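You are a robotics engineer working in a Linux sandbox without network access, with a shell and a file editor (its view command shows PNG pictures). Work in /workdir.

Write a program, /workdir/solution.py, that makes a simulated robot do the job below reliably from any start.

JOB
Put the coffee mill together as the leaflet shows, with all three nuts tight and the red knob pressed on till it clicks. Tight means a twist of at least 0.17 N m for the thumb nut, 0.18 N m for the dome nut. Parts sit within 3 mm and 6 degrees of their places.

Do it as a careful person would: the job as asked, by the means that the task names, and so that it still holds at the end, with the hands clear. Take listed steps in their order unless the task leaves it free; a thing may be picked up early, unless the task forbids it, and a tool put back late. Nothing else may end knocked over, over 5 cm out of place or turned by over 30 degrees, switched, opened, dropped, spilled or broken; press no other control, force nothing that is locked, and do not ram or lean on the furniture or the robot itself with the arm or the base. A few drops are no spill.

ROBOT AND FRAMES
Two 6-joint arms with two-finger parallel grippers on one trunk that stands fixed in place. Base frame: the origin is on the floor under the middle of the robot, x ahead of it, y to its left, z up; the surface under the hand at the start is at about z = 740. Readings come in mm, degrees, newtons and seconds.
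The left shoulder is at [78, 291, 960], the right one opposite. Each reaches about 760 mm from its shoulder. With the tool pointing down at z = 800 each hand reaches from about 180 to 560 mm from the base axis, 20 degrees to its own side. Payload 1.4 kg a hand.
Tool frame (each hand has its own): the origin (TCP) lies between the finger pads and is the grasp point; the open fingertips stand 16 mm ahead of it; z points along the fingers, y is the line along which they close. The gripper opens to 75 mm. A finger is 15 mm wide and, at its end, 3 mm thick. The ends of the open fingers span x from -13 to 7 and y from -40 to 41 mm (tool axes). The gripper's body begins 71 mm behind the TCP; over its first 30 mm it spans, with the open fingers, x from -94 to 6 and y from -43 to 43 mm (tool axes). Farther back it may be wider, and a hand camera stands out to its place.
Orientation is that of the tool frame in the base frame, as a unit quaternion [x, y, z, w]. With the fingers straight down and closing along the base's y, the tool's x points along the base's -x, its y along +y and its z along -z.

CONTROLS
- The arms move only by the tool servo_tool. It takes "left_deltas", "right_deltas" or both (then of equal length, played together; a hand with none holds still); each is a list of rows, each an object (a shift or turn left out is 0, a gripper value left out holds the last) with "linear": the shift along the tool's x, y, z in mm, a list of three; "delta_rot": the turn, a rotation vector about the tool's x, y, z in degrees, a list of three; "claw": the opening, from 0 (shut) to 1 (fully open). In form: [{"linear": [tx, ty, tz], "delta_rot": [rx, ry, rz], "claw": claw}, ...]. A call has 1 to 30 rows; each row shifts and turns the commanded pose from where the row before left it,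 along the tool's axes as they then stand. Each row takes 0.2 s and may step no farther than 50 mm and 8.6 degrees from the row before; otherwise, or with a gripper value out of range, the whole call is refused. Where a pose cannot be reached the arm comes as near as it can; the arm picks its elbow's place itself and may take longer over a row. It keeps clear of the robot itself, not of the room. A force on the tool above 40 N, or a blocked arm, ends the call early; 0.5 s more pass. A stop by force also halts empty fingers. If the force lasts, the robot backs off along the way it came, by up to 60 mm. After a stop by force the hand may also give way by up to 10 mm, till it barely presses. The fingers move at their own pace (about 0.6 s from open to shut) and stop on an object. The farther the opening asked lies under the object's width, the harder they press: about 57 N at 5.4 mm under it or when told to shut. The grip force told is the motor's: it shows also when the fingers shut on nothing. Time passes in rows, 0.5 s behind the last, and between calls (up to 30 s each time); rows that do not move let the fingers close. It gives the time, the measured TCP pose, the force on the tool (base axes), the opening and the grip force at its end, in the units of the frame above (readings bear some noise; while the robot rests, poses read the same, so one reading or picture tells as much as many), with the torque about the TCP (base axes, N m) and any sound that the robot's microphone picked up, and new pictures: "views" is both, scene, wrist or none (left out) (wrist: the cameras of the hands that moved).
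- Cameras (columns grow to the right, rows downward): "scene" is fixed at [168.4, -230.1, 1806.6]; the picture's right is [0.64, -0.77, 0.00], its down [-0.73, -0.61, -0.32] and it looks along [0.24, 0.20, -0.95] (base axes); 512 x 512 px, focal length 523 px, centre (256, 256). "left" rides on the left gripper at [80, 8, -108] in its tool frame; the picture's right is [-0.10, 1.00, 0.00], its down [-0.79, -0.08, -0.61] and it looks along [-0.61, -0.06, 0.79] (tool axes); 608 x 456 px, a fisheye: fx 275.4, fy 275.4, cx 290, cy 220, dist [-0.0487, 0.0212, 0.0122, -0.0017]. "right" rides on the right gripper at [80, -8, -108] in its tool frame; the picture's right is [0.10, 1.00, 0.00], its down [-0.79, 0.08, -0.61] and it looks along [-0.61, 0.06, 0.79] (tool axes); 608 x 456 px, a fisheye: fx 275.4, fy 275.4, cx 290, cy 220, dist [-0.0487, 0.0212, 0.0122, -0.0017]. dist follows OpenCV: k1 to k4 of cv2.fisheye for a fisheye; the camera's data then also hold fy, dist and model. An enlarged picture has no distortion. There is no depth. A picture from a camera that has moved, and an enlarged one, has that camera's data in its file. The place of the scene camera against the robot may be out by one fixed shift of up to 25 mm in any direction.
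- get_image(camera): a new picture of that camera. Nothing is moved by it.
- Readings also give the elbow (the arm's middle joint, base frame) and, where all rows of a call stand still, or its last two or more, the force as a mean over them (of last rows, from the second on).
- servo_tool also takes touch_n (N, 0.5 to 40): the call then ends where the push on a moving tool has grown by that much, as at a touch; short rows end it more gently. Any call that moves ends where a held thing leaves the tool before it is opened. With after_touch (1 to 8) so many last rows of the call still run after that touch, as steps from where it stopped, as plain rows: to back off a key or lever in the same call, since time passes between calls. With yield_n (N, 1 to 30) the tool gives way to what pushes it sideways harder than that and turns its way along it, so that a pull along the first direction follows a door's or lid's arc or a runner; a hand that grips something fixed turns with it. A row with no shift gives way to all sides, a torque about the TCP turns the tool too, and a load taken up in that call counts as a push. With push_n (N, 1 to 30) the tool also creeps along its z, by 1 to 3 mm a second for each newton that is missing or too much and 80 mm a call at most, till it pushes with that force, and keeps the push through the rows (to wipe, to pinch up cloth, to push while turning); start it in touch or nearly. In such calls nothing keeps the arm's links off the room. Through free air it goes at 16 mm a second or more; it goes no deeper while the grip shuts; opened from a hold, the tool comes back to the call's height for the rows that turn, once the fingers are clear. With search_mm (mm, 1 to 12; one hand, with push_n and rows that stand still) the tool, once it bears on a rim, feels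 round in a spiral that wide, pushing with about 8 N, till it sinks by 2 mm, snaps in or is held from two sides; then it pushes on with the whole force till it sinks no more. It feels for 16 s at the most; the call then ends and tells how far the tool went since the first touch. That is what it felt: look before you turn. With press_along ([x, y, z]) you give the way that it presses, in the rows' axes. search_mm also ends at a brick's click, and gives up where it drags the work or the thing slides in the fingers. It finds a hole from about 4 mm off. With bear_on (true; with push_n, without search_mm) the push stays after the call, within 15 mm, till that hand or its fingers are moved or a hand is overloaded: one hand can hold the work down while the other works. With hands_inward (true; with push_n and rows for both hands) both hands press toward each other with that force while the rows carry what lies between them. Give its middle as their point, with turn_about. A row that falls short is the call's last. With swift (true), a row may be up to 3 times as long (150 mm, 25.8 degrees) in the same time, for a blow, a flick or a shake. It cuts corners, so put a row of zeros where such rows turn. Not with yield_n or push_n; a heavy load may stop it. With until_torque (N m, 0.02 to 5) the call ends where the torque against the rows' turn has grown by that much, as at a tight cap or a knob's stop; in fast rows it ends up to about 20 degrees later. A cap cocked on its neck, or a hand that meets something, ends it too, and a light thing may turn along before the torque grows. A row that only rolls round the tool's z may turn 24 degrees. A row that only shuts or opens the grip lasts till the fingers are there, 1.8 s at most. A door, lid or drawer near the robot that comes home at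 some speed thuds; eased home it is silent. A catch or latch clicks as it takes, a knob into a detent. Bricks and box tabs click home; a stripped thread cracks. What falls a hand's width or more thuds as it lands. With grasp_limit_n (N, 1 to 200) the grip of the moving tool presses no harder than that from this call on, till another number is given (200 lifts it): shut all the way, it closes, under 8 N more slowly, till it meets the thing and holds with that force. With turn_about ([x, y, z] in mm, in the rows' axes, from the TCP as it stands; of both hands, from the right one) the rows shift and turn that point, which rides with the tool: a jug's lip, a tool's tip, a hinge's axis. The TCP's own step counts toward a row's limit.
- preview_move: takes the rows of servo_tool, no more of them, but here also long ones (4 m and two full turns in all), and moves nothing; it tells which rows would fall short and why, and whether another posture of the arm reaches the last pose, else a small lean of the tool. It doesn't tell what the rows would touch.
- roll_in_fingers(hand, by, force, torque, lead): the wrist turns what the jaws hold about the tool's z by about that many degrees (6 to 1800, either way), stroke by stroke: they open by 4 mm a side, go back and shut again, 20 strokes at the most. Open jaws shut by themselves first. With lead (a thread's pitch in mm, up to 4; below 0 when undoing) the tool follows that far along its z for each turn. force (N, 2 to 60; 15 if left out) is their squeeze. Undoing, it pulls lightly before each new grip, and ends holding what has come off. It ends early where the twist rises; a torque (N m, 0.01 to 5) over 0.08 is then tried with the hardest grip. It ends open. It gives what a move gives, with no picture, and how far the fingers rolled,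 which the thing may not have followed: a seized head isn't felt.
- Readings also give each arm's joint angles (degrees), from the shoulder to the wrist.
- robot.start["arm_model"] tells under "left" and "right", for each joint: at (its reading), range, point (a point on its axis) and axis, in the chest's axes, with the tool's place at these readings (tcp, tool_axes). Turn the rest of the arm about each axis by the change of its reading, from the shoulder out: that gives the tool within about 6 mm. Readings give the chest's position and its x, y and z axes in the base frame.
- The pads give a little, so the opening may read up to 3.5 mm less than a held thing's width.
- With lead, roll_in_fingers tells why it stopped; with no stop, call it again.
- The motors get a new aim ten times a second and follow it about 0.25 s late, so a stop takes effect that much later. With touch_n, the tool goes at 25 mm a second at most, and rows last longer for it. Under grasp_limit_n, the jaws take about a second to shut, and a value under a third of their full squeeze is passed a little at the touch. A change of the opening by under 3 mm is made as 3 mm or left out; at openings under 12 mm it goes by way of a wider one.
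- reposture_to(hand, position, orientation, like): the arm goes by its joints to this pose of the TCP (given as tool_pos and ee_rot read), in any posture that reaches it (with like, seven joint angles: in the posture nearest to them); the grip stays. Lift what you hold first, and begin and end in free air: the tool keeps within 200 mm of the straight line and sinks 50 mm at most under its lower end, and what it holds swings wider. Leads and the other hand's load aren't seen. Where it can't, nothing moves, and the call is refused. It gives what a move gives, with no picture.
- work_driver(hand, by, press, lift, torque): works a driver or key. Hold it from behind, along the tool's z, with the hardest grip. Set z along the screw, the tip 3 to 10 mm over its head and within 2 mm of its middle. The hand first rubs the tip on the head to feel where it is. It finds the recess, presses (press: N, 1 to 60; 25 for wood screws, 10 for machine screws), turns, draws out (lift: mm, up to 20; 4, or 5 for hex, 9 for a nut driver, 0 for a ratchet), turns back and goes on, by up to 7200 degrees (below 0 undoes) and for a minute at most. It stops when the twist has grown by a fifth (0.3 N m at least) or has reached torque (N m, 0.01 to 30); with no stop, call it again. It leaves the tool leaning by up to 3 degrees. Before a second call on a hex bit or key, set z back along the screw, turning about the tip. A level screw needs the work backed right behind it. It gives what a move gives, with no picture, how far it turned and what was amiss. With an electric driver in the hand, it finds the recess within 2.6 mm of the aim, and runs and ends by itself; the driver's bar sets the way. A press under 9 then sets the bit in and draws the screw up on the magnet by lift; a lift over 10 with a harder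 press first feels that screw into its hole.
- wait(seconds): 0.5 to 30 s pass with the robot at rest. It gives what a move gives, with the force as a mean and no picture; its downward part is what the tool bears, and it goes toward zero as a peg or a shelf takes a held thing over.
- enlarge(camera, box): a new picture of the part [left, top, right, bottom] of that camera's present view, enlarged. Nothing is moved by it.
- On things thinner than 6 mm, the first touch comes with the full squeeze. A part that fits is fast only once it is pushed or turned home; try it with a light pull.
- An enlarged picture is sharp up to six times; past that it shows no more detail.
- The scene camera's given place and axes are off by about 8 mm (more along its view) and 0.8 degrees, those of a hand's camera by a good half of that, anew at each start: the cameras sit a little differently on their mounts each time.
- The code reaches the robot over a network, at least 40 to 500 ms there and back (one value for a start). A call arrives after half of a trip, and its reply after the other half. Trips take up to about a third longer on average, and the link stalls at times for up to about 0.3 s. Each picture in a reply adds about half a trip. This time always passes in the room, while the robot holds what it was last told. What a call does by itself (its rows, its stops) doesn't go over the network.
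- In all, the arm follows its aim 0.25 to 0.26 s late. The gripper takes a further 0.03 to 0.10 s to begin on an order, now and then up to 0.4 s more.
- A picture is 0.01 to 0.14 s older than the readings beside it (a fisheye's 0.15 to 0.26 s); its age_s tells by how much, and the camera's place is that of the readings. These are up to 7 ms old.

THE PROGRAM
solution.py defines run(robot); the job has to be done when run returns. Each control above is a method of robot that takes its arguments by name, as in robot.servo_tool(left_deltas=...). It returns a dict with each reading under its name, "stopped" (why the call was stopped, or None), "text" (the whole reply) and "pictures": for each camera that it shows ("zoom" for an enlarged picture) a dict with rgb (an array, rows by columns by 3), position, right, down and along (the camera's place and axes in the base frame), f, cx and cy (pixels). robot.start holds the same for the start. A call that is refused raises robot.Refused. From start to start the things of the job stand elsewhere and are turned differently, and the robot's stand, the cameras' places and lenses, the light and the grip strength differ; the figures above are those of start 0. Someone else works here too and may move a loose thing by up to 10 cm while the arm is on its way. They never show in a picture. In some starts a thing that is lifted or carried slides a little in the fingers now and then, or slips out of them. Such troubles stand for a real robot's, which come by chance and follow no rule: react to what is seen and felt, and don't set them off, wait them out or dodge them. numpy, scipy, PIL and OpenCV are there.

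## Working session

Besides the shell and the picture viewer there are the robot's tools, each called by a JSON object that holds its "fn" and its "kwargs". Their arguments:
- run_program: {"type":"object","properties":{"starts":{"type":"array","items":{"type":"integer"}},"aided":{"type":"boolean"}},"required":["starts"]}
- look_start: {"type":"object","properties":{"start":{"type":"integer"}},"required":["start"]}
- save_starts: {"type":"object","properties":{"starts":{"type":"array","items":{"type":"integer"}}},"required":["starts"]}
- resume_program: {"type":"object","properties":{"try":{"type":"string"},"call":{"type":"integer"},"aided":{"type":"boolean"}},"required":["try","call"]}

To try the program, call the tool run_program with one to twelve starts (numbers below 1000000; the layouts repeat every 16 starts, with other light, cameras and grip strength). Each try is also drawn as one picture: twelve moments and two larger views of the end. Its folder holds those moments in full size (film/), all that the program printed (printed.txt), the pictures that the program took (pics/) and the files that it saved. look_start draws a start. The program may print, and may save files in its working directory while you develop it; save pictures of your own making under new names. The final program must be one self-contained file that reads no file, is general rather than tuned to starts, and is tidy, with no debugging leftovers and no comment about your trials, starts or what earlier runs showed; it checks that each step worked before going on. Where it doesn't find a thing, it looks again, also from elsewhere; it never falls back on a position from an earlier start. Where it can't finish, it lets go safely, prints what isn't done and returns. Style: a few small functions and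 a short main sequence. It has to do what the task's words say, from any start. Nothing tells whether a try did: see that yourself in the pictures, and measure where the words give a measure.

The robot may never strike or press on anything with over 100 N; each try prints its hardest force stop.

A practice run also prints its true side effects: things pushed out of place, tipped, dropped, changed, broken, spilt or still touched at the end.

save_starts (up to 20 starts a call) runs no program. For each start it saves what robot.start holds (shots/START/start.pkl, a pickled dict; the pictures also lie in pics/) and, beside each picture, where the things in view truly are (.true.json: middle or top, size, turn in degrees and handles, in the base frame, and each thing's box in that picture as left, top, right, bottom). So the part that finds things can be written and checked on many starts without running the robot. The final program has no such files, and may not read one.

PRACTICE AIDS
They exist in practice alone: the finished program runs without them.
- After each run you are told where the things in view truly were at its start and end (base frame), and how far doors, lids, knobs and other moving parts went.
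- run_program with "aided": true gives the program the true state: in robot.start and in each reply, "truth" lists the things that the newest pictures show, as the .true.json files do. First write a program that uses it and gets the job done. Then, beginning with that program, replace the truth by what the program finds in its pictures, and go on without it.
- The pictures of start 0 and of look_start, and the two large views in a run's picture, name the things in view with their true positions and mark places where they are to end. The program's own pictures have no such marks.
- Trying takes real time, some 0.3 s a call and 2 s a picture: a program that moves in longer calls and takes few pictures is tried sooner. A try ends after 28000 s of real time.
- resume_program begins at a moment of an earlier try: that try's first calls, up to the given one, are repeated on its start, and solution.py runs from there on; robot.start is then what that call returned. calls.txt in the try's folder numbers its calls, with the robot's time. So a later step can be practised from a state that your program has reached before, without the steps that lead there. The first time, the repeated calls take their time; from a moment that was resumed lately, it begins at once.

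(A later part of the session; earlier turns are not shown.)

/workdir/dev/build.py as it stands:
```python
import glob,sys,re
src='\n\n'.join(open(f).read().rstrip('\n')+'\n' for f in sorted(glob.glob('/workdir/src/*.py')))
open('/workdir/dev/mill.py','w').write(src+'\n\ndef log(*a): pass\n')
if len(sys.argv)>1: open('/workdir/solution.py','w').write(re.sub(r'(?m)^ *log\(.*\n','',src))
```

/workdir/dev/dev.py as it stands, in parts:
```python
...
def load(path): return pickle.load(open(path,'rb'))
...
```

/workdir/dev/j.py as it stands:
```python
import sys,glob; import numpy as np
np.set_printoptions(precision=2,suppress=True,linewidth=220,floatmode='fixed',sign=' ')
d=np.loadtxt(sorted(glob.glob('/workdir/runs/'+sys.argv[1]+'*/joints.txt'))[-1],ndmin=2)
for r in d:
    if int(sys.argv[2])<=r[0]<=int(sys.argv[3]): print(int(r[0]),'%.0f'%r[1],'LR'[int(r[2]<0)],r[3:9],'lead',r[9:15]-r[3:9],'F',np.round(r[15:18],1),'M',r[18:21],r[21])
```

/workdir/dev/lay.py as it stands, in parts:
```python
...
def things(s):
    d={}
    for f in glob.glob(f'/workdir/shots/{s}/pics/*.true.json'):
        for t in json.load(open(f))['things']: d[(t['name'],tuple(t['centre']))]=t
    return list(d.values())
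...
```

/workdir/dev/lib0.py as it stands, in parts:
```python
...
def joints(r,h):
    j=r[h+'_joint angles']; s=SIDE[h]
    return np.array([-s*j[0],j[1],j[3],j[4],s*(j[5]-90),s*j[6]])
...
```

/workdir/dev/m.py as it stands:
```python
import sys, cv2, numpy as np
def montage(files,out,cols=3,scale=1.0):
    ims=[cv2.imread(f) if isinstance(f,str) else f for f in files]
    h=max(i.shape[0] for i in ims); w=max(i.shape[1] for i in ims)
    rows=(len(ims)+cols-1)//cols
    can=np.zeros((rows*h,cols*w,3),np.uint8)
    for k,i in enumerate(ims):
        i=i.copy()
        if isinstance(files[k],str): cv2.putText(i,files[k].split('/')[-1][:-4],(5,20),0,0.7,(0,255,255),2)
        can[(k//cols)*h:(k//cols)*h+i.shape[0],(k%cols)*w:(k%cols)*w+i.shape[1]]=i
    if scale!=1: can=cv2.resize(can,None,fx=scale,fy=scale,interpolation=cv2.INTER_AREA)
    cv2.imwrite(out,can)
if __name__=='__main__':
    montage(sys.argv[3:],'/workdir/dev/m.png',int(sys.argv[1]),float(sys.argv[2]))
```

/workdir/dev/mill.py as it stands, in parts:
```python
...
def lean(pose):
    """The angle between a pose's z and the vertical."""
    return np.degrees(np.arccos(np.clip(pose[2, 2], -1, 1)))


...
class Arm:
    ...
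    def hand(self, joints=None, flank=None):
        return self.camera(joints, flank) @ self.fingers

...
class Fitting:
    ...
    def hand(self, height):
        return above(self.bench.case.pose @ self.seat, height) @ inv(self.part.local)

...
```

View /workdir/dev/m.png

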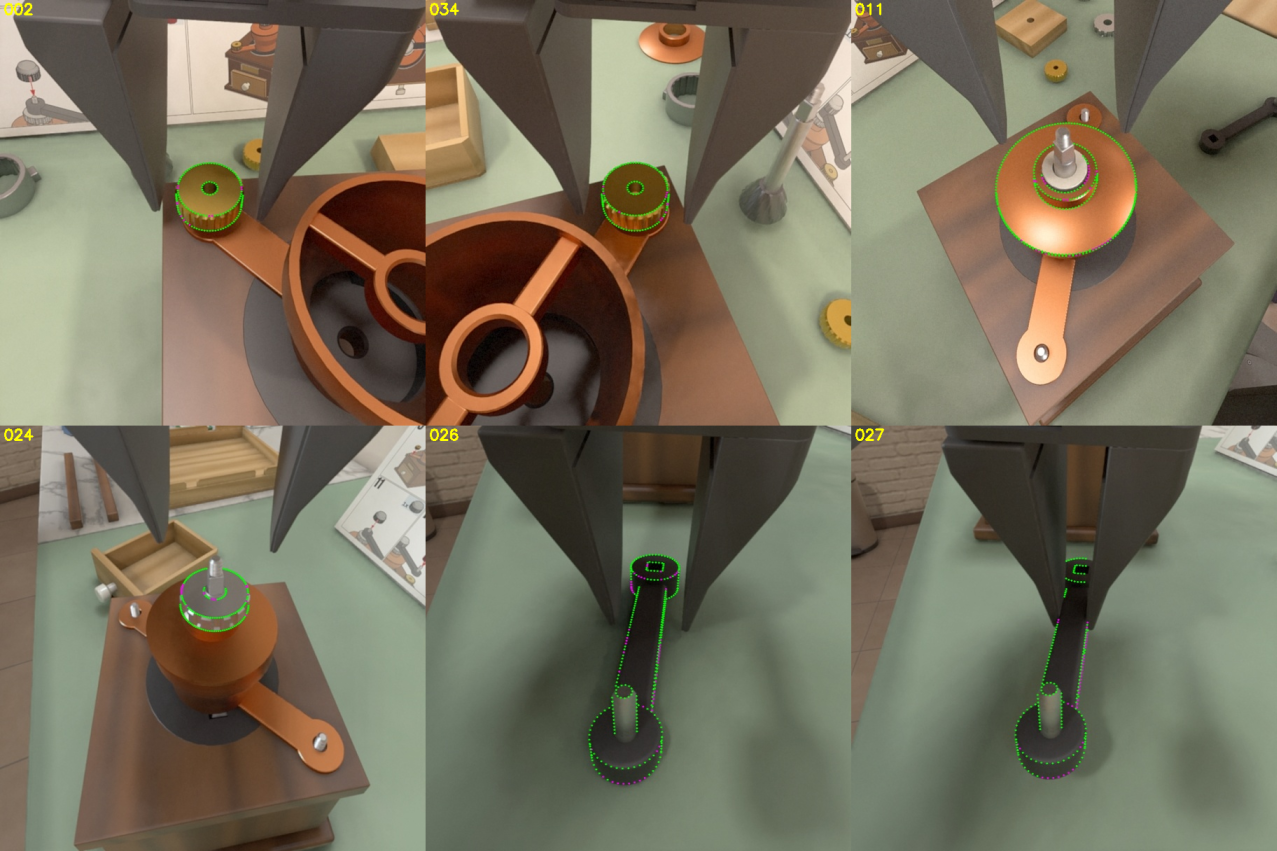

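```bash
cd /workdir; python dev/j.py 028 294 300 | cut -c1-190; ls runs/028_start6/film; tail -3 runs/028_start6/calls.txt; cat > dev/t.py <<'E'
import sys,glob; sys.path.insert(0,'/workdir/dev')
from dev import *
d=np.loadtxt('/workdir/runs/028_start6/joints.txt')
n,b=load('/workdir/runs/028_start6/coll.pkl'); a=b.arms[1]
for r in d[-4:]: print(a.hand(r[3:9])[:3,3], lean(a.hand(r[3:9])))
E
python dev/t.py; python dev/m.py 3 0.8 $(ls runs/028_start6/film/* | tail -6)
```

```text
294 618 R [  42.15   23.45  132.64    7.98    7.84   28.21] lead [ 0.05  0.36  0.06 -1.17  0.62  0.12] F [-1.20 -1.50  2.00] M [-0.04  0.09 -0.02] 25.7
295 619 R [  42.00   23.45  132.63    7.88    8.12   28.48] lead [ 0.20  0.36  0.08 -1.06  0.34 -0.14] F [-0.20 -1.60 -0.60] M [-0.04 -0.01 -0.04] 11.0
296 621 R [  41.91   18.62  131.32   13.80    7.98   28.42] lead [ 0.07  0.32  0.02 -0.48  0.21  0.12] F [-0.50 -1.40  0.20] M [-0.05 -0.01 -0.03] 11.0
298 626 R [ 45.98  20.57  97.00  46.70   7.11  26.17] lead [  8.66  14.49 -35.45  19.18  -0.82  -4.15] F [-0.50 -1.00  0.30] M [ 0.05 -0.02  0.02] 0.0
00_0s.png
01_33s.png
02_62s.png
03_92s.png
04_127s.png
05_160s.png
06_206s.png
07_258s.png
08_322s.png
09_410s.png
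10_520s.png
11_626s.png
296 621.4 s servo_tool
297 621.6 s enlarge
298 626.1 s servo_tool
[279.39 -98.15 759.73] 164.00602761198974
[279.97 -97.84 759.83] 163.7774319017189
[280.57 -97.79 785.34] 163.659169906614
[316.96 -26.76 902.45] 164.7076683595508
```

View /workdir/runs/028_start6/film.png

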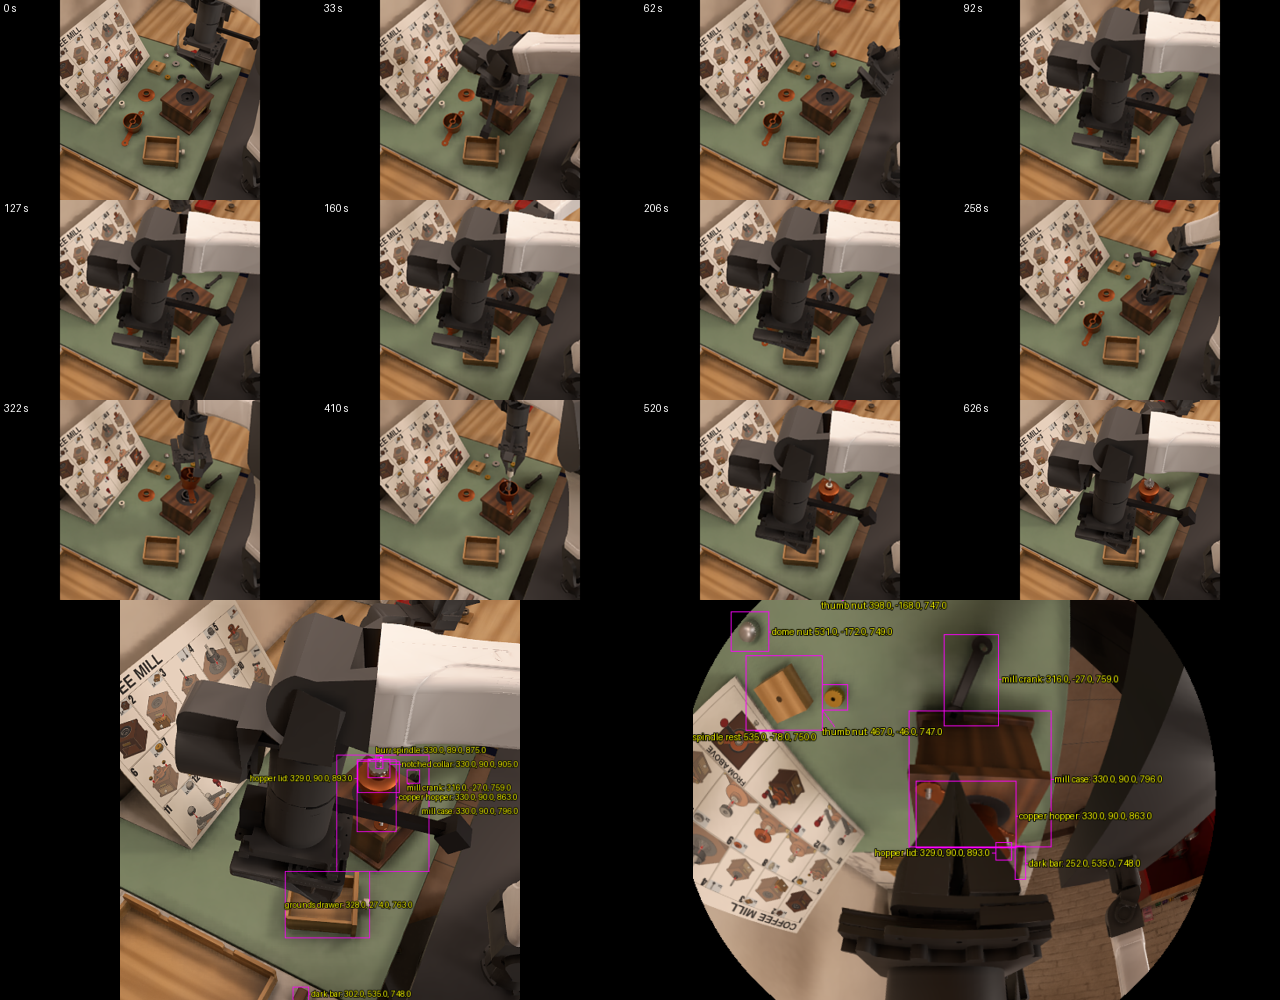

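```bash
cd /workdir
cat runs/014_start7/solution.py; cat > dev/t.py <<'E'
import sys,glob; sys.path.insert(0,'/workdir/dev')
from dev import *
import lay
from m import montage
ims=[]
for s in(7,5):
    d=load(f'/workdir/runs/014_start{s}/cal.pkl'); print([type(x) for x in d],[len(x) for x in d if hasattr(x,'__len__')])
    print([t for t in lay.things(s) if 'leaf' in t['name'] or 'rest' in t['name']])
E
python dev/t.py; cat dev/m.py
```

```text
import sys; sys.path.insert(0,'/workdir/dev')
from dev import *
def run(robot):
    robot=Proxy(robot); arms=[Arm(robot,s) for s in SIDES]
    for a in arms: park(a)
    c=calibrate(arms); views=[]
    for a in arms: views+=overview(a,POSTS); park(a)
    mat,bare,rows,cols=bare_ground(views,c.case)
    zone=np.zeros_like(mat); zone[rows[0]:rows[1],max(0,cols[0]-25):cols[1]+25]=True
    sp=spots(~bare,zone&~footprint(CASE,c.case,5)); solids=CASE.placed(c.case)
    best=[int(np.argmax([sightline(v,p,solids) for v in views])) for p,h in sp]; zooms={}
    for k in sorted(set(best)):
        a=views[k].arm; look_out(a,POSTS[k%4])
        for i,(p,h) in enumerate(sp):
            if best[i]==k: zooms[i]=a.look(p+[0,0,25],105)
        if k==max(b for b in best if b//4==k//4): park(a)
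    save('cal',(c,views,sp,zooms,mat,bare)); print(c.state[60:],len(sp))
[<class 'mill.Calibration'>, <class 'list'>, <class 'list'>, <class 'dict'>, <class 'numpy.ndarray'>, <class 'numpy.ndarray'>] [8, 26, 26, 280, 280]
[{'name': 'spindle rest', 'centre': [435.0, -128.0, 750.0], 'size': [60.0, 60.0, 20.0], 'yaw': 90.0, 'tilt': 0, 'foot_top_z': [740.0, 760.0], 'box': [104, 205, 125, 238]}, {'name': 'coffee mill leaflet', 'centre': [597.0, 22.0, 873.0], 'size': [420.0, 193.0, 265.0], 'yaw': -90.0, 'tilt': 0, 'foot_top_z': [740.0, 1005.0], 'box': [81, 227, 344, 426]}]
[<class 'mill.Calibration'>, <class 'list'>, <class 'list'>, <class 'dict'>, <class 'numpy.ndarray'>, <class 'numpy.ndarray'>] [8, 41, 41, 280, 280]
[{'name': 'spindle rest', 'centre': [485.0, -278.0, 750.0], 'size': [60.0, 60.0, 20.0], 'yaw': 90.0, 'tilt': 0, 'foot_top_z': [740.0, 760.0], 'box': [129, 220, 169, 254]}, {'name': 'coffee mill leaflet', 'centre': [647.0, -128.0, 873.0], 'size': [420.0, 193.0, 265.0], 'yaw': -90.0, 'tilt': 0, 'foot_top_z': [740.0, 1005.0], 'box': [122, 239, 353, 411]}]
import sys, cv2, numpy as np
def montage(files,out,cols=3,scale=1.0):
    ims=[cv2.imread(f) if isinstance(f,str) else f for f in files]
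    h=max(i.shape[0] for i in ims); w=max(i.shape[1] for i in ims)
    rows=(len(ims)+cols-1)//cols
    can=np.zeros((rows*h,cols*w,3),np.uint8)
    for k,i in enumerate(ims):
        i=i.copy()
        if isinstance(files[k],str): cv2.putText(i,files[k].split('/')[-1][:-4],(5,20),0,0.7,(0,255,255),2)
        can[(k//cols)*h:(k//cols)*h+i.shape[0],(k%cols)*w:(k%cols)*w+i.shape[1]]=i
    if scale!=1: can=cv2.resize(can,None,fx=scale,fy=scale,interpolation=cv2.INTER_AREA)
    cv2.imwrite(out,can)
if __name__=='__main__':
    montage(sys.argv[3:],'/workdir/dev/m.png',int(sys.argv[1]),float(sys.argv[2]))
```

```bash
cd /workdir; ls; wc -l src/*.py dev/*.py
```

```text
dev
pics
runs
shots
solution.py
src
start0
   148 src/a_geometry.py
   252 src/b_vision.py
    94 src/c_parts.py
   181 src/d_arm.py
    55 src/e_calibration.py
    93 src/f_survey.py
   115 src/g_bench.py
    85 src/h_world.py
   154 src/i_handling.py
   106 src/j_fitting.py
    44 src/k_screwing.py
    37 dev/armerr.py
     4 dev/build.py
    26 dev/calfit.py
    34 dev/casefit.py
    98 dev/dev.py
    50 dev/dimfit.py
     5 dev/j.py
    19 dev/kin.py
    24 dev/lay.py
    17 dev/leaf.py
    97 dev/lib0.py
    14 dev/m.py
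  1350 dev/mill.py
    77 dev/parts0.py
    51 dev/parts1.py
    11 dev/rect.py
    12 dev/sh.py
    24 dev/sheet.py
    27 dev/side.py
     8 dev/t.py
    27 dev/t2.py
   123 dev/vis0.py
  3462 total
```

```bash
cd /workdir; cat src/a_geometry.py src/b_vision.py
```

```text
"""Puts the coffee mill together in the order of its leaflet.

Parts are found by fitting their outlines to the hand cameras' pictures. Sightings of the case
calibrate the arms, and every step is looked at before the next one begins. Units: mm, degrees, N.
"""
from functools import cache

import cv2
import numpy as np
from scipy.optimize import linear_sum_assignment
from scipy.spatial import ConvexHull
from scipy.spatial.transform import Rotation

MAT = 740.0
inv, norm = np.linalg.inv, np.linalg.norm


class Failed(Exception):
    """A step did not work."""


# ---------------------------------------------------------------- geometry

def unit(v):
    return v / (norm(v, axis=-1, keepdims=True) + 1e-12)


def frame(place=(0, 0, 0), turn=(0, 0, 0)):
    """A pose from a position and a rotation vector."""
    pose = np.eye(4)
    pose[:3, :3] = cv2.Rodrigues(np.radians(np.array(turn, float)))[0]
    pose[:3, 3] = place
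    return pose


def shift(x=0, y=0, z=0):
    return frame((x, y, z))


def turn(x=0, y=0, z=0):
    return frame(turn=(x, y, z))


def twist(six):
    return frame(six[:3], six[3:])


def untwist(pose):
    return np.r_[pose[:3, 3], Rotation.from_matrix(pose[:3, :3]).as_rotvec(degrees=True)]


def apply(pose, points):
    return np.asarray(points, float) @ pose[:3, :3].T + pose[:3, 3]


def between(a, b, share):
    step = untwist(inv(a) @ b)
    return a @ twist(step * share)


def wrap(angle, period=360):
    return (angle + period / 2) % period - period / 2


def heading(vector):
    return np.degrees(np.arctan2(vector[1], vector[0]))


def lean(pose):
    """The angle between a pose's z and the vertical."""
    return np.degrees(np.arccos(np.clip(pose[2, 2], -1, 1)))


def on_mat(x, y, yaw=0):
    return frame((x, y, MAT), (0, 0, yaw))


def pointing(place, yaw, tilt):
    """A tool pose, fingers down but leaning by tilt toward the heading yaw."""
    return frame(place, (0, 0, yaw)) @ turn(y=180 - tilt)


def slopes(function, at, step=1e-3):
    """The Jacobian of a function by differences."""
    value = function(at)
    return np.stack([(function(at + step * d) - value) / step for d in np.eye(len(at))], -1)


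# ---------------------------------------------------------------- kinematics

SIDES = {"left": 1, "right": -1}
RANGES = np.array([[-148, 148], [-88, 118], [20, 175], [-88, 88], [-88, 88], [-118, 118]], float)
AXES = (2, 1, 1, 1, 0, 2)
LINKS = ([0, 0, 0], [20, 0, 0], [0, 0, 264], [245, 0, 60], [0, 0, -74], [0, 0, 0])
ZEROS = (0, 0, -90, -90, 0, 0)
FLANGE = frame((-44, 0, -166.3), (0, 180, 0))
MASSES = ((1, [0, 0, 132], 1.2), (2, [120, 0, 50], 1.0), (3, [20, 0, -40], 0.45), (4, [0, 0, -10], 0.4),
          (5, [0, 0, -70], 0.7))


def shoulder(side):
    return np.array([60.0, 300.0 * SIDES[side], 960.0])


def chain(side, joints):
    """The frames of the six joints and of the tool."""
    frames = [frame(shoulder(side))]
    for link, axis, zero, angle in zip(LINKS, AXES, ZEROS, joints):
        frames.append(frames[-1] @ frame(link, np.eye(3)[axis] * (angle + zero)))
    return np.array(frames[1:] + [frames[-1] @ FLANGE])


def forward(side, joints):
    return chain(side, joints)[-1]


def inverse(side, pose):
    """The joint angles for a tool pose; not-a-number where it is too far."""
    wrist = pose @ inv(FLANGE)
    swing = heading(wrist[:3, 3] - shoulder(side))
    wrist = turn(z=-swing) @ frame(-shoulder(side)) @ wrist
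    pitch, bend, roll = Rotation.from_matrix(wrist[:3, :3]).as_euler("YXZ", degrees=True)
    x, _, z = wrist[:3, 3] - apply(turn(y=pitch), LINKS[4]) - LINKS[1]
    upper, fore = norm(LINKS[2]), norm(LINKS[3])
    cosine = (x * x + z * z - upper ** 2 - fore ** 2) / (2 * upper * fore)
    if abs(cosine) > 1:
        return np.full(6, np.nan)
    knee = np.arccos(cosine)
    lift = heading([z, x]) - heading([upper + fore * cosine, fore * np.sin(knee)])
    elbow = np.degrees(knee) + heading(LINKS[3][::2])
    return np.array([swing, lift, elbow, pitch + 180 - lift - elbow, bend, roll])


def leeway(joints):
    """How far the joints are from their limits."""
    return np.nan_to_num(np.minimum(joints - RANGES[:, 0], RANGES[:, 1] - joints).min(), nan=-99)


def torques(frames, place, force, moment=(0, 0, 0)):
    """The joint torques (N m) of a force at a place and a moment."""
    axes = frames[np.arange(6), :3, AXES]
    return ((np.cross(place - frames[:6, :3, 3], force) / 1000 + moment) * axes).sum(1)


def own_weight(side, joints):
    frames = chain(side, joints)
    return sum(torques(frames, apply(frames[link], at), [0, 0, -9.81 * mass]) * (np.arange(6) <= link)
               for link, at, mass in MASSES)
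# ---------------------------------------------------------------- shapes and pictures

class Shape:
    """A body as convex solids, with the edges that show on it and points on its skin."""

    def __init__(self, step=1.5):
        self.step, self.solids, self.cones, self.rims = step, [], [], []
        self.points, self.ways, self.skin = np.zeros((3, 0, 3))

    def solid(self, corners):
        corners = np.array(corners, float)
        hull = ConvexHull(corners)
        self.solids.append(np.unique(hull.equations.round(5), axis=0))
        shares = np.array([(i, j, 12 - i - j) for i in range(13) for j in range(13 - i)]) / 12
        skin = np.vstack([corners, (shares @ corners[hull.simplices]).reshape(-1, 3)])
        self.skin = np.r_[self.skin, skin[np.unique(np.round(skin / 7), axis=0, return_index=True)[1]]]
        return self

    def edge(self, points, ways):
        self.points, self.ways = np.r_[self.points, points], np.r_[self.ways, ways]
        return self

    def marks(self, length):
        count = int(length / self.step) + 1
        return (np.arange(count)[:, None] + 0.5) / count

    def line(self, *corners):
        for a, b in zip(np.array(corners[:-1], float), np.array(corners[1:], float)):
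            shares = self.marks(norm(b - a))
            self.edge(a + shares * (b - a), 0 * shares + unit(b - a))
        return self

    def ring(self, radius, z, x=0, arc=(0, 360)):
        first, span = np.radians([arc[0], arc[1] - arc[0]])
        a = first + span * self.marks(max(radius, 2 * self.step) * span)
        return self.edge(np.c_[x + radius * np.cos(a), radius * np.sin(a), z + 0 * a],
                         np.c_[-np.sin(a), np.cos(a), 0 * a])

    def square(self, xs, ys, z):
        return self.line(*[(xs[i], ys[j], z) for i, j in ((0, 0), (1, 0), (1, 1), (0, 1), (0, 0))])

    def block(self, xs, ys, zs):
        return self.solid([(x, y, z) for x in xs for y in ys for z in zs])

    def box(self, xs, ys, zs):
        for x, y in ((x, y) for x in xs for y in ys):
            self.line((x, y, zs[0]), (x, y, zs[1]))
        return self.block(xs, ys, zs).square(xs, ys, zs[0]).square(xs, ys, zs[1])

    def turned(self, *profile, x=0, outline=True):
        """A round solid from (radius, z) pairs."""
        for (r0, z0), (r1, z1) in zip(profile, profile[1:] if outline else ()):
            self.cones.append((np.array([x, 0., z0]), np.array([x, 0., z1]), r0, r1))
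        return self.solid([(x + r * np.cos(a), r * np.sin(a), z)
                           for r, z in profile for a in np.radians(range(0, 360, 15))])

    def rounded(self, *profile):
        """A smooth round solid, of which only the silhouette shows."""
        normals = np.r_[[(0, -1)], unit(np.diff(profile, axis=0)) @ [[0, -1], [1, 0]], [(0, 1)]]
        self.rims += [(Shape(self.step).ring(*corner), *pair) for corner, *pair in zip(profile, normals, normals[1:])]
        return self.turned(*profile)

    def add(self, other, pose=np.eye(4)):
        self.solids += other.placed(pose)
        self.cones += [(apply(pose, a), apply(pose, b), *radii) for a, b, *radii in other.cones]
        self.skin = np.r_[self.skin, apply(pose, other.skin)]
        return self.edge(apply(pose, other.points), other.ways @ pose[:3, :3].T)

    def placed(self, pose):
        back = inv(pose)
        return [planes @ back for planes in self.solids]

    def middle(self):
        return (self.skin.min(0) + self.skin.max(0)) / 2

    def radius(self):
        return norm(self.skin - self.middle(), axis=1).max()

    def outline(self, eye):
        """The edges and the silhouette lines of the round solids, as seen from eye."""
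        points, ways = [self.points], [self.ways]
        for a, b, r0, r1 in self.cones:
            axis, shares = unit(b - a), self.marks(norm(b - a))
            height = (eye - a) @ axis
            out = eye - a - height * axis
            cosine = (r0 + (r1 - r0) * height / norm(b - a)) / norm(out)
            for sine in np.sqrt(1 - cosine ** 2) * np.array([1, -1]) if abs(cosine) < 1 else ():
                side = cosine * unit(out) + sine * np.cross(axis, unit(out))
                low, high = a + r0 * side, b + r1 * side
                points.append(low + shares * (high - low))
                ways.append(0 * shares + unit(high - low))
        for rim, below, above in self.rims:
            sights = eye - rim.points
            sights = np.c_[(sights[:, :2] * unit(rim.points[:, :2])).sum(1), sights[:, 2]]
            grazed = (sights @ below) * (sights @ above) < 0
            points.append(rim.points[grazed])
            ways.append(rim.ways[grazed])
        return np.vstack(points), np.vstack(ways)


def hidden(points, eye, solids):
    """Which points lie behind one of the solids."""
    behind = np.zeros(len(points), bool)
    for planes in solids:
        rate = (eye - points) @ planes[:, :3].T
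        share = (-0.06 - points @ planes[:, :3].T - planes[:, 3]) / np.where(abs(rate) < 1e-9, 1e-9, rate)
        behind |= np.where(rate < 0, share, 0).max(1).clip(0) < np.where(rate >= 0, share, 1).min(1)
    return behind


def gap(points, solids):
    """Roughly the least distance from the points to the solids; below 0 inside."""
    return min([(points @ planes[:, :3].T + planes[:, 3]).max(1).min(initial=999) for planes in solids] + [999])


class View:
    """A picture with its camera's pose and the solids that stand in its way."""

    def __init__(self, picture, camera, screens=()):
        self.rgb, self.camera, self.screens = picture["rgb"], camera, list(screens)
        self.f, self.dist = picture["f"], picture.get("dist")
        self.centre = np.array([picture["cx"], picture["cy"]]) - 0.5
        self.image = cv2.GaussianBlur(np.log(self.rgb.astype(np.float32) + 20), (0, 0), 1.0)
        self.vivid, self.grains = 2.8 * self.image - 2 * self.image.mean(2, keepdims=True), {}
        self.noise = np.median(norm(self.vivid[2::4] - self.vivid[:-2:4], axis=2)) / 2

    def bend(self, angle):
        return 1 + angle ** 2 * np.polyval(self.dist[::-1], angle ** 2)

    def project(self, points):
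        local = apply(inv(self.camera), points)
        if self.dist is None:
            return local[..., :2] / local[..., 2:].clip(1e-3) * self.f + self.centre
        angle = np.arctan2(norm(local[..., :2], axis=-1, keepdims=True), local[..., 2:])
        return unit(local[..., :2]) * angle * self.bend(angle) * self.f + self.centre

    def ray(self, pixels):
        flat = (np.asarray(pixels, float) - self.centre) / self.f
        size = norm(flat, axis=-1, keepdims=True)
        angle = np.arctan(size)
        for _ in range(0 if self.dist is None else 8):
            angle = size / self.bend(angle)
        return np.concatenate([unit(flat) * np.sin(angle), np.cos(angle)], -1) @ self.camera[:3, :3].T

    def inside(self, pixels, border=4):
        return ((pixels > border) & (pixels < np.array(self.rgb.shape[1::-1]) - border - 1)).all(-1)

    def colours(self, points):
        """The logarithms of the colours at those of the points that are in the picture."""
        pixels = self.project(points)
        return self.image[tuple(pixels[self.inside(pixels)].round().astype(int).T[::-1])]

    def edges(self, shape, pose, others=()):
        """The visible edge points of a shape, their pixels and their normals in the picture."""
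        eye = self.camera[:3, 3]
        points, ways = shape.outline(apply(inv(pose), eye))
        places = apply(pose, points)
        pixels = self.project(places)
        runs = self.project(apply(pose, points + 0.1 * ways)) - pixels
        keep = np.flatnonzero(self.inside(pixels) & (norm(runs, axis=1) * norm(places - eye, axis=1) > 0.02 * self.f))
        keep = keep[~hidden(places[keep], eye, [*shape.placed(pose), *others, *self.screens])]
        return points[keep], pixels[keep], unit(runs[keep]) @ [[0, 1], [-1, 0]]

    def match(self, pixels, normals, width):
        """How far along each normal the picture's nearest edge lies, and how clear it is."""
        reach = int(2 * width) + 3
        steps, profile = np.arange(-reach, reach + 1), 0
        for aside in (-2, 0, 2):
            spots = (pixels + aside * normals @ [[0, 1], [-1, 0]])[:, None] + steps[:, None] * normals[:, None]
            profile = profile + cv2.remap(self.vivid, spots.astype(np.float32), None, cv2.INTER_CUBIC,
                                          borderMode=cv2.BORDER_REPLICATE) / 3
        slope = norm(profile[:, 2:] - profile[:, :-2], axis=2) / 2
        a, b, c, steps = slope[:, :-2], slope[:, 1:-1], slope[:, 2:], steps[2:-2]
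        peaks = (b >= a) & (b > c)
        best = (peaks * (b - self.noise).clip(1e-4, 0.12) ** 0.8 * np.exp(-0.5 * (steps / width) ** 2)).argmax(1)
        a, b, c, peak = (table[np.arange(len(best)), best] for table in (a, b, c, peaks))
        clear = peak * ((b - 1.4 * self.noise) / 0.03).clip(0, 1)
        return steps[best] + peak * 0.5 * (a - c) / np.minimum(a - 2 * b + c, -1e-6), clear

    def grain(self, scale):
        """The directions of the picture's edges at a coarser scale, as doubled angles."""
        if scale not in self.grains:
            small = cv2.resize(self.vivid, None, fx=1 / scale, fy=1 / scale, interpolation=cv2.INTER_AREA)
            gx, gy = cv2.Sobel(small, -1, 1, 0) / 8, cv2.Sobel(small, -1, 0, 1) / 8
            xx, yy, xy = (gx * gx).sum(2), (gy * gy).sum(2), (gx * gy).sum(2)
            self.grains[scale] = cv2.GaussianBlur(np.dstack([xx - yy, 2 * xy]) / (xx + yy + 3e-3)[..., None], (0, 0), 0.8)
        return self.grains[scale]

    def detail(self, place):
        """Pixels per mm at a place."""
        return self.f / norm(place - self.camera[:3, 3])

    def sweep(self, shape, pose, reach, slack=1.0, others=()):
        """Slides the outline over the picture by up to reach mm; gives the best score and pose."""
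        middle = apply(pose, shape.middle())
        sight = middle - self.camera[:3, 3]
        _, pixels, normals = self.edges(shape, pose, others)
        scale = max(1, round(slack * self.detail(middle)))
        cells = int(reach * self.detail(middle) / scale) + 1
        size = 2 * cells + 1
        grain, votes = np.pad(self.grain(scale), ((cells, cells + 1),) * 2 + ((0, 0),)), np.zeros((size, size))
        for (x, y), (nx, ny) in zip(((pixels + 0.5) / scale).astype(int), normals.astype(np.float32)):
            votes += grain[y:y + size, x:x + size] @ np.array([nx * nx - ny * ny, 2 * nx * ny])
        slide = (np.array(np.unravel_index(votes.argmax(), votes.shape))[::-1] - cells) * scale
        moved = frame(self.ray(self.project(middle) + slide) * norm(sight) - sight) @ pose
        return votes.max() / max(len(pixels), 30), moved


def within(shifts, turns, axes=np.eye(4)):
    """The information matrix of a pose that is known to so many mm and degrees along these axes."""
    both = np.kron(np.eye(2), axes[:3, :3])
    return both @ np.diag(np.r_[np.ones(3) * shifts, np.ones(3) * turns] ** -2.0) @ both.T


def fit(views, shape, pose, holds, slack=1.0, others=(), prior=None):
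    """Draws a shape's edges onto those of the pictures.

    holds: how well the prior is known, about the shape's middle and in its axes.
    slack: by how many mm the edges may be off at first.
    Gives the pose, the share of edges that were found and the information matrix.
    """
    middle, prior = frame(shape.middle()), pose if prior is None else prior
    widest = np.clip(1.3 * slack * views[0].detail(apply(pose, shape.middle())), 2, 20)
    for width in [*np.geomspace(widest, 1.5, int(np.log(widest) * 2.5) + 1), 1.5]:
        rows, misses, weights = [], [], []
        for view in views:
            points, pixels, normals = view.edges(shape, pose, others)
            if len(points):
                miss, weight = view.match(pixels, normals, width)
                points = points - middle[:3, 3]
                rows.append(slopes(lambda x: (view.project(apply(pose @ middle @ twist(x), points)) * normals).sum(1),
                                   np.zeros(6), 0.01))
                misses.append(miss)
                weights.append(weight)
        if not rows:
            return pose, 0.0, holds
        rows, miss, weight = np.vstack(rows), np.concatenate(misses), np.concatenate(weights)
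        away, step = untwist(inv(prior @ middle) @ pose @ middle), np.zeros(6)
        for _ in range(6):
            trust = weight / (1 + ((miss - rows @ step) / (0.5 * width)) ** 2) ** 2 / (4 + width ** 2)
            information = rows.T @ (rows * trust[:, None]) + holds
            step = np.linalg.solve(information, rows.T @ (trust * miss) - holds @ away)
        pose = pose @ middle @ twist(step) @ inv(middle)
    found = weight * np.exp(-0.5 * ((miss - rows @ step) / 1.5) ** 2)
    return pose, found.sum() / max(len(found), 15), information


def seek(view, shape, guesses, reach, holds, others=(), tries=1, slack=1.0):
    """Sweeps each guess over the picture and fits the most promising ones."""
    swept = sorted((view.sweep(shape, guess, reach, slack, others) for guess in guesses), key=lambda s: -s[0])
    return max((fit([view], shape, pose, holds, 1.5 * slack, others) for _, pose in swept[:tries]),
               key=lambda result: result[1])
```

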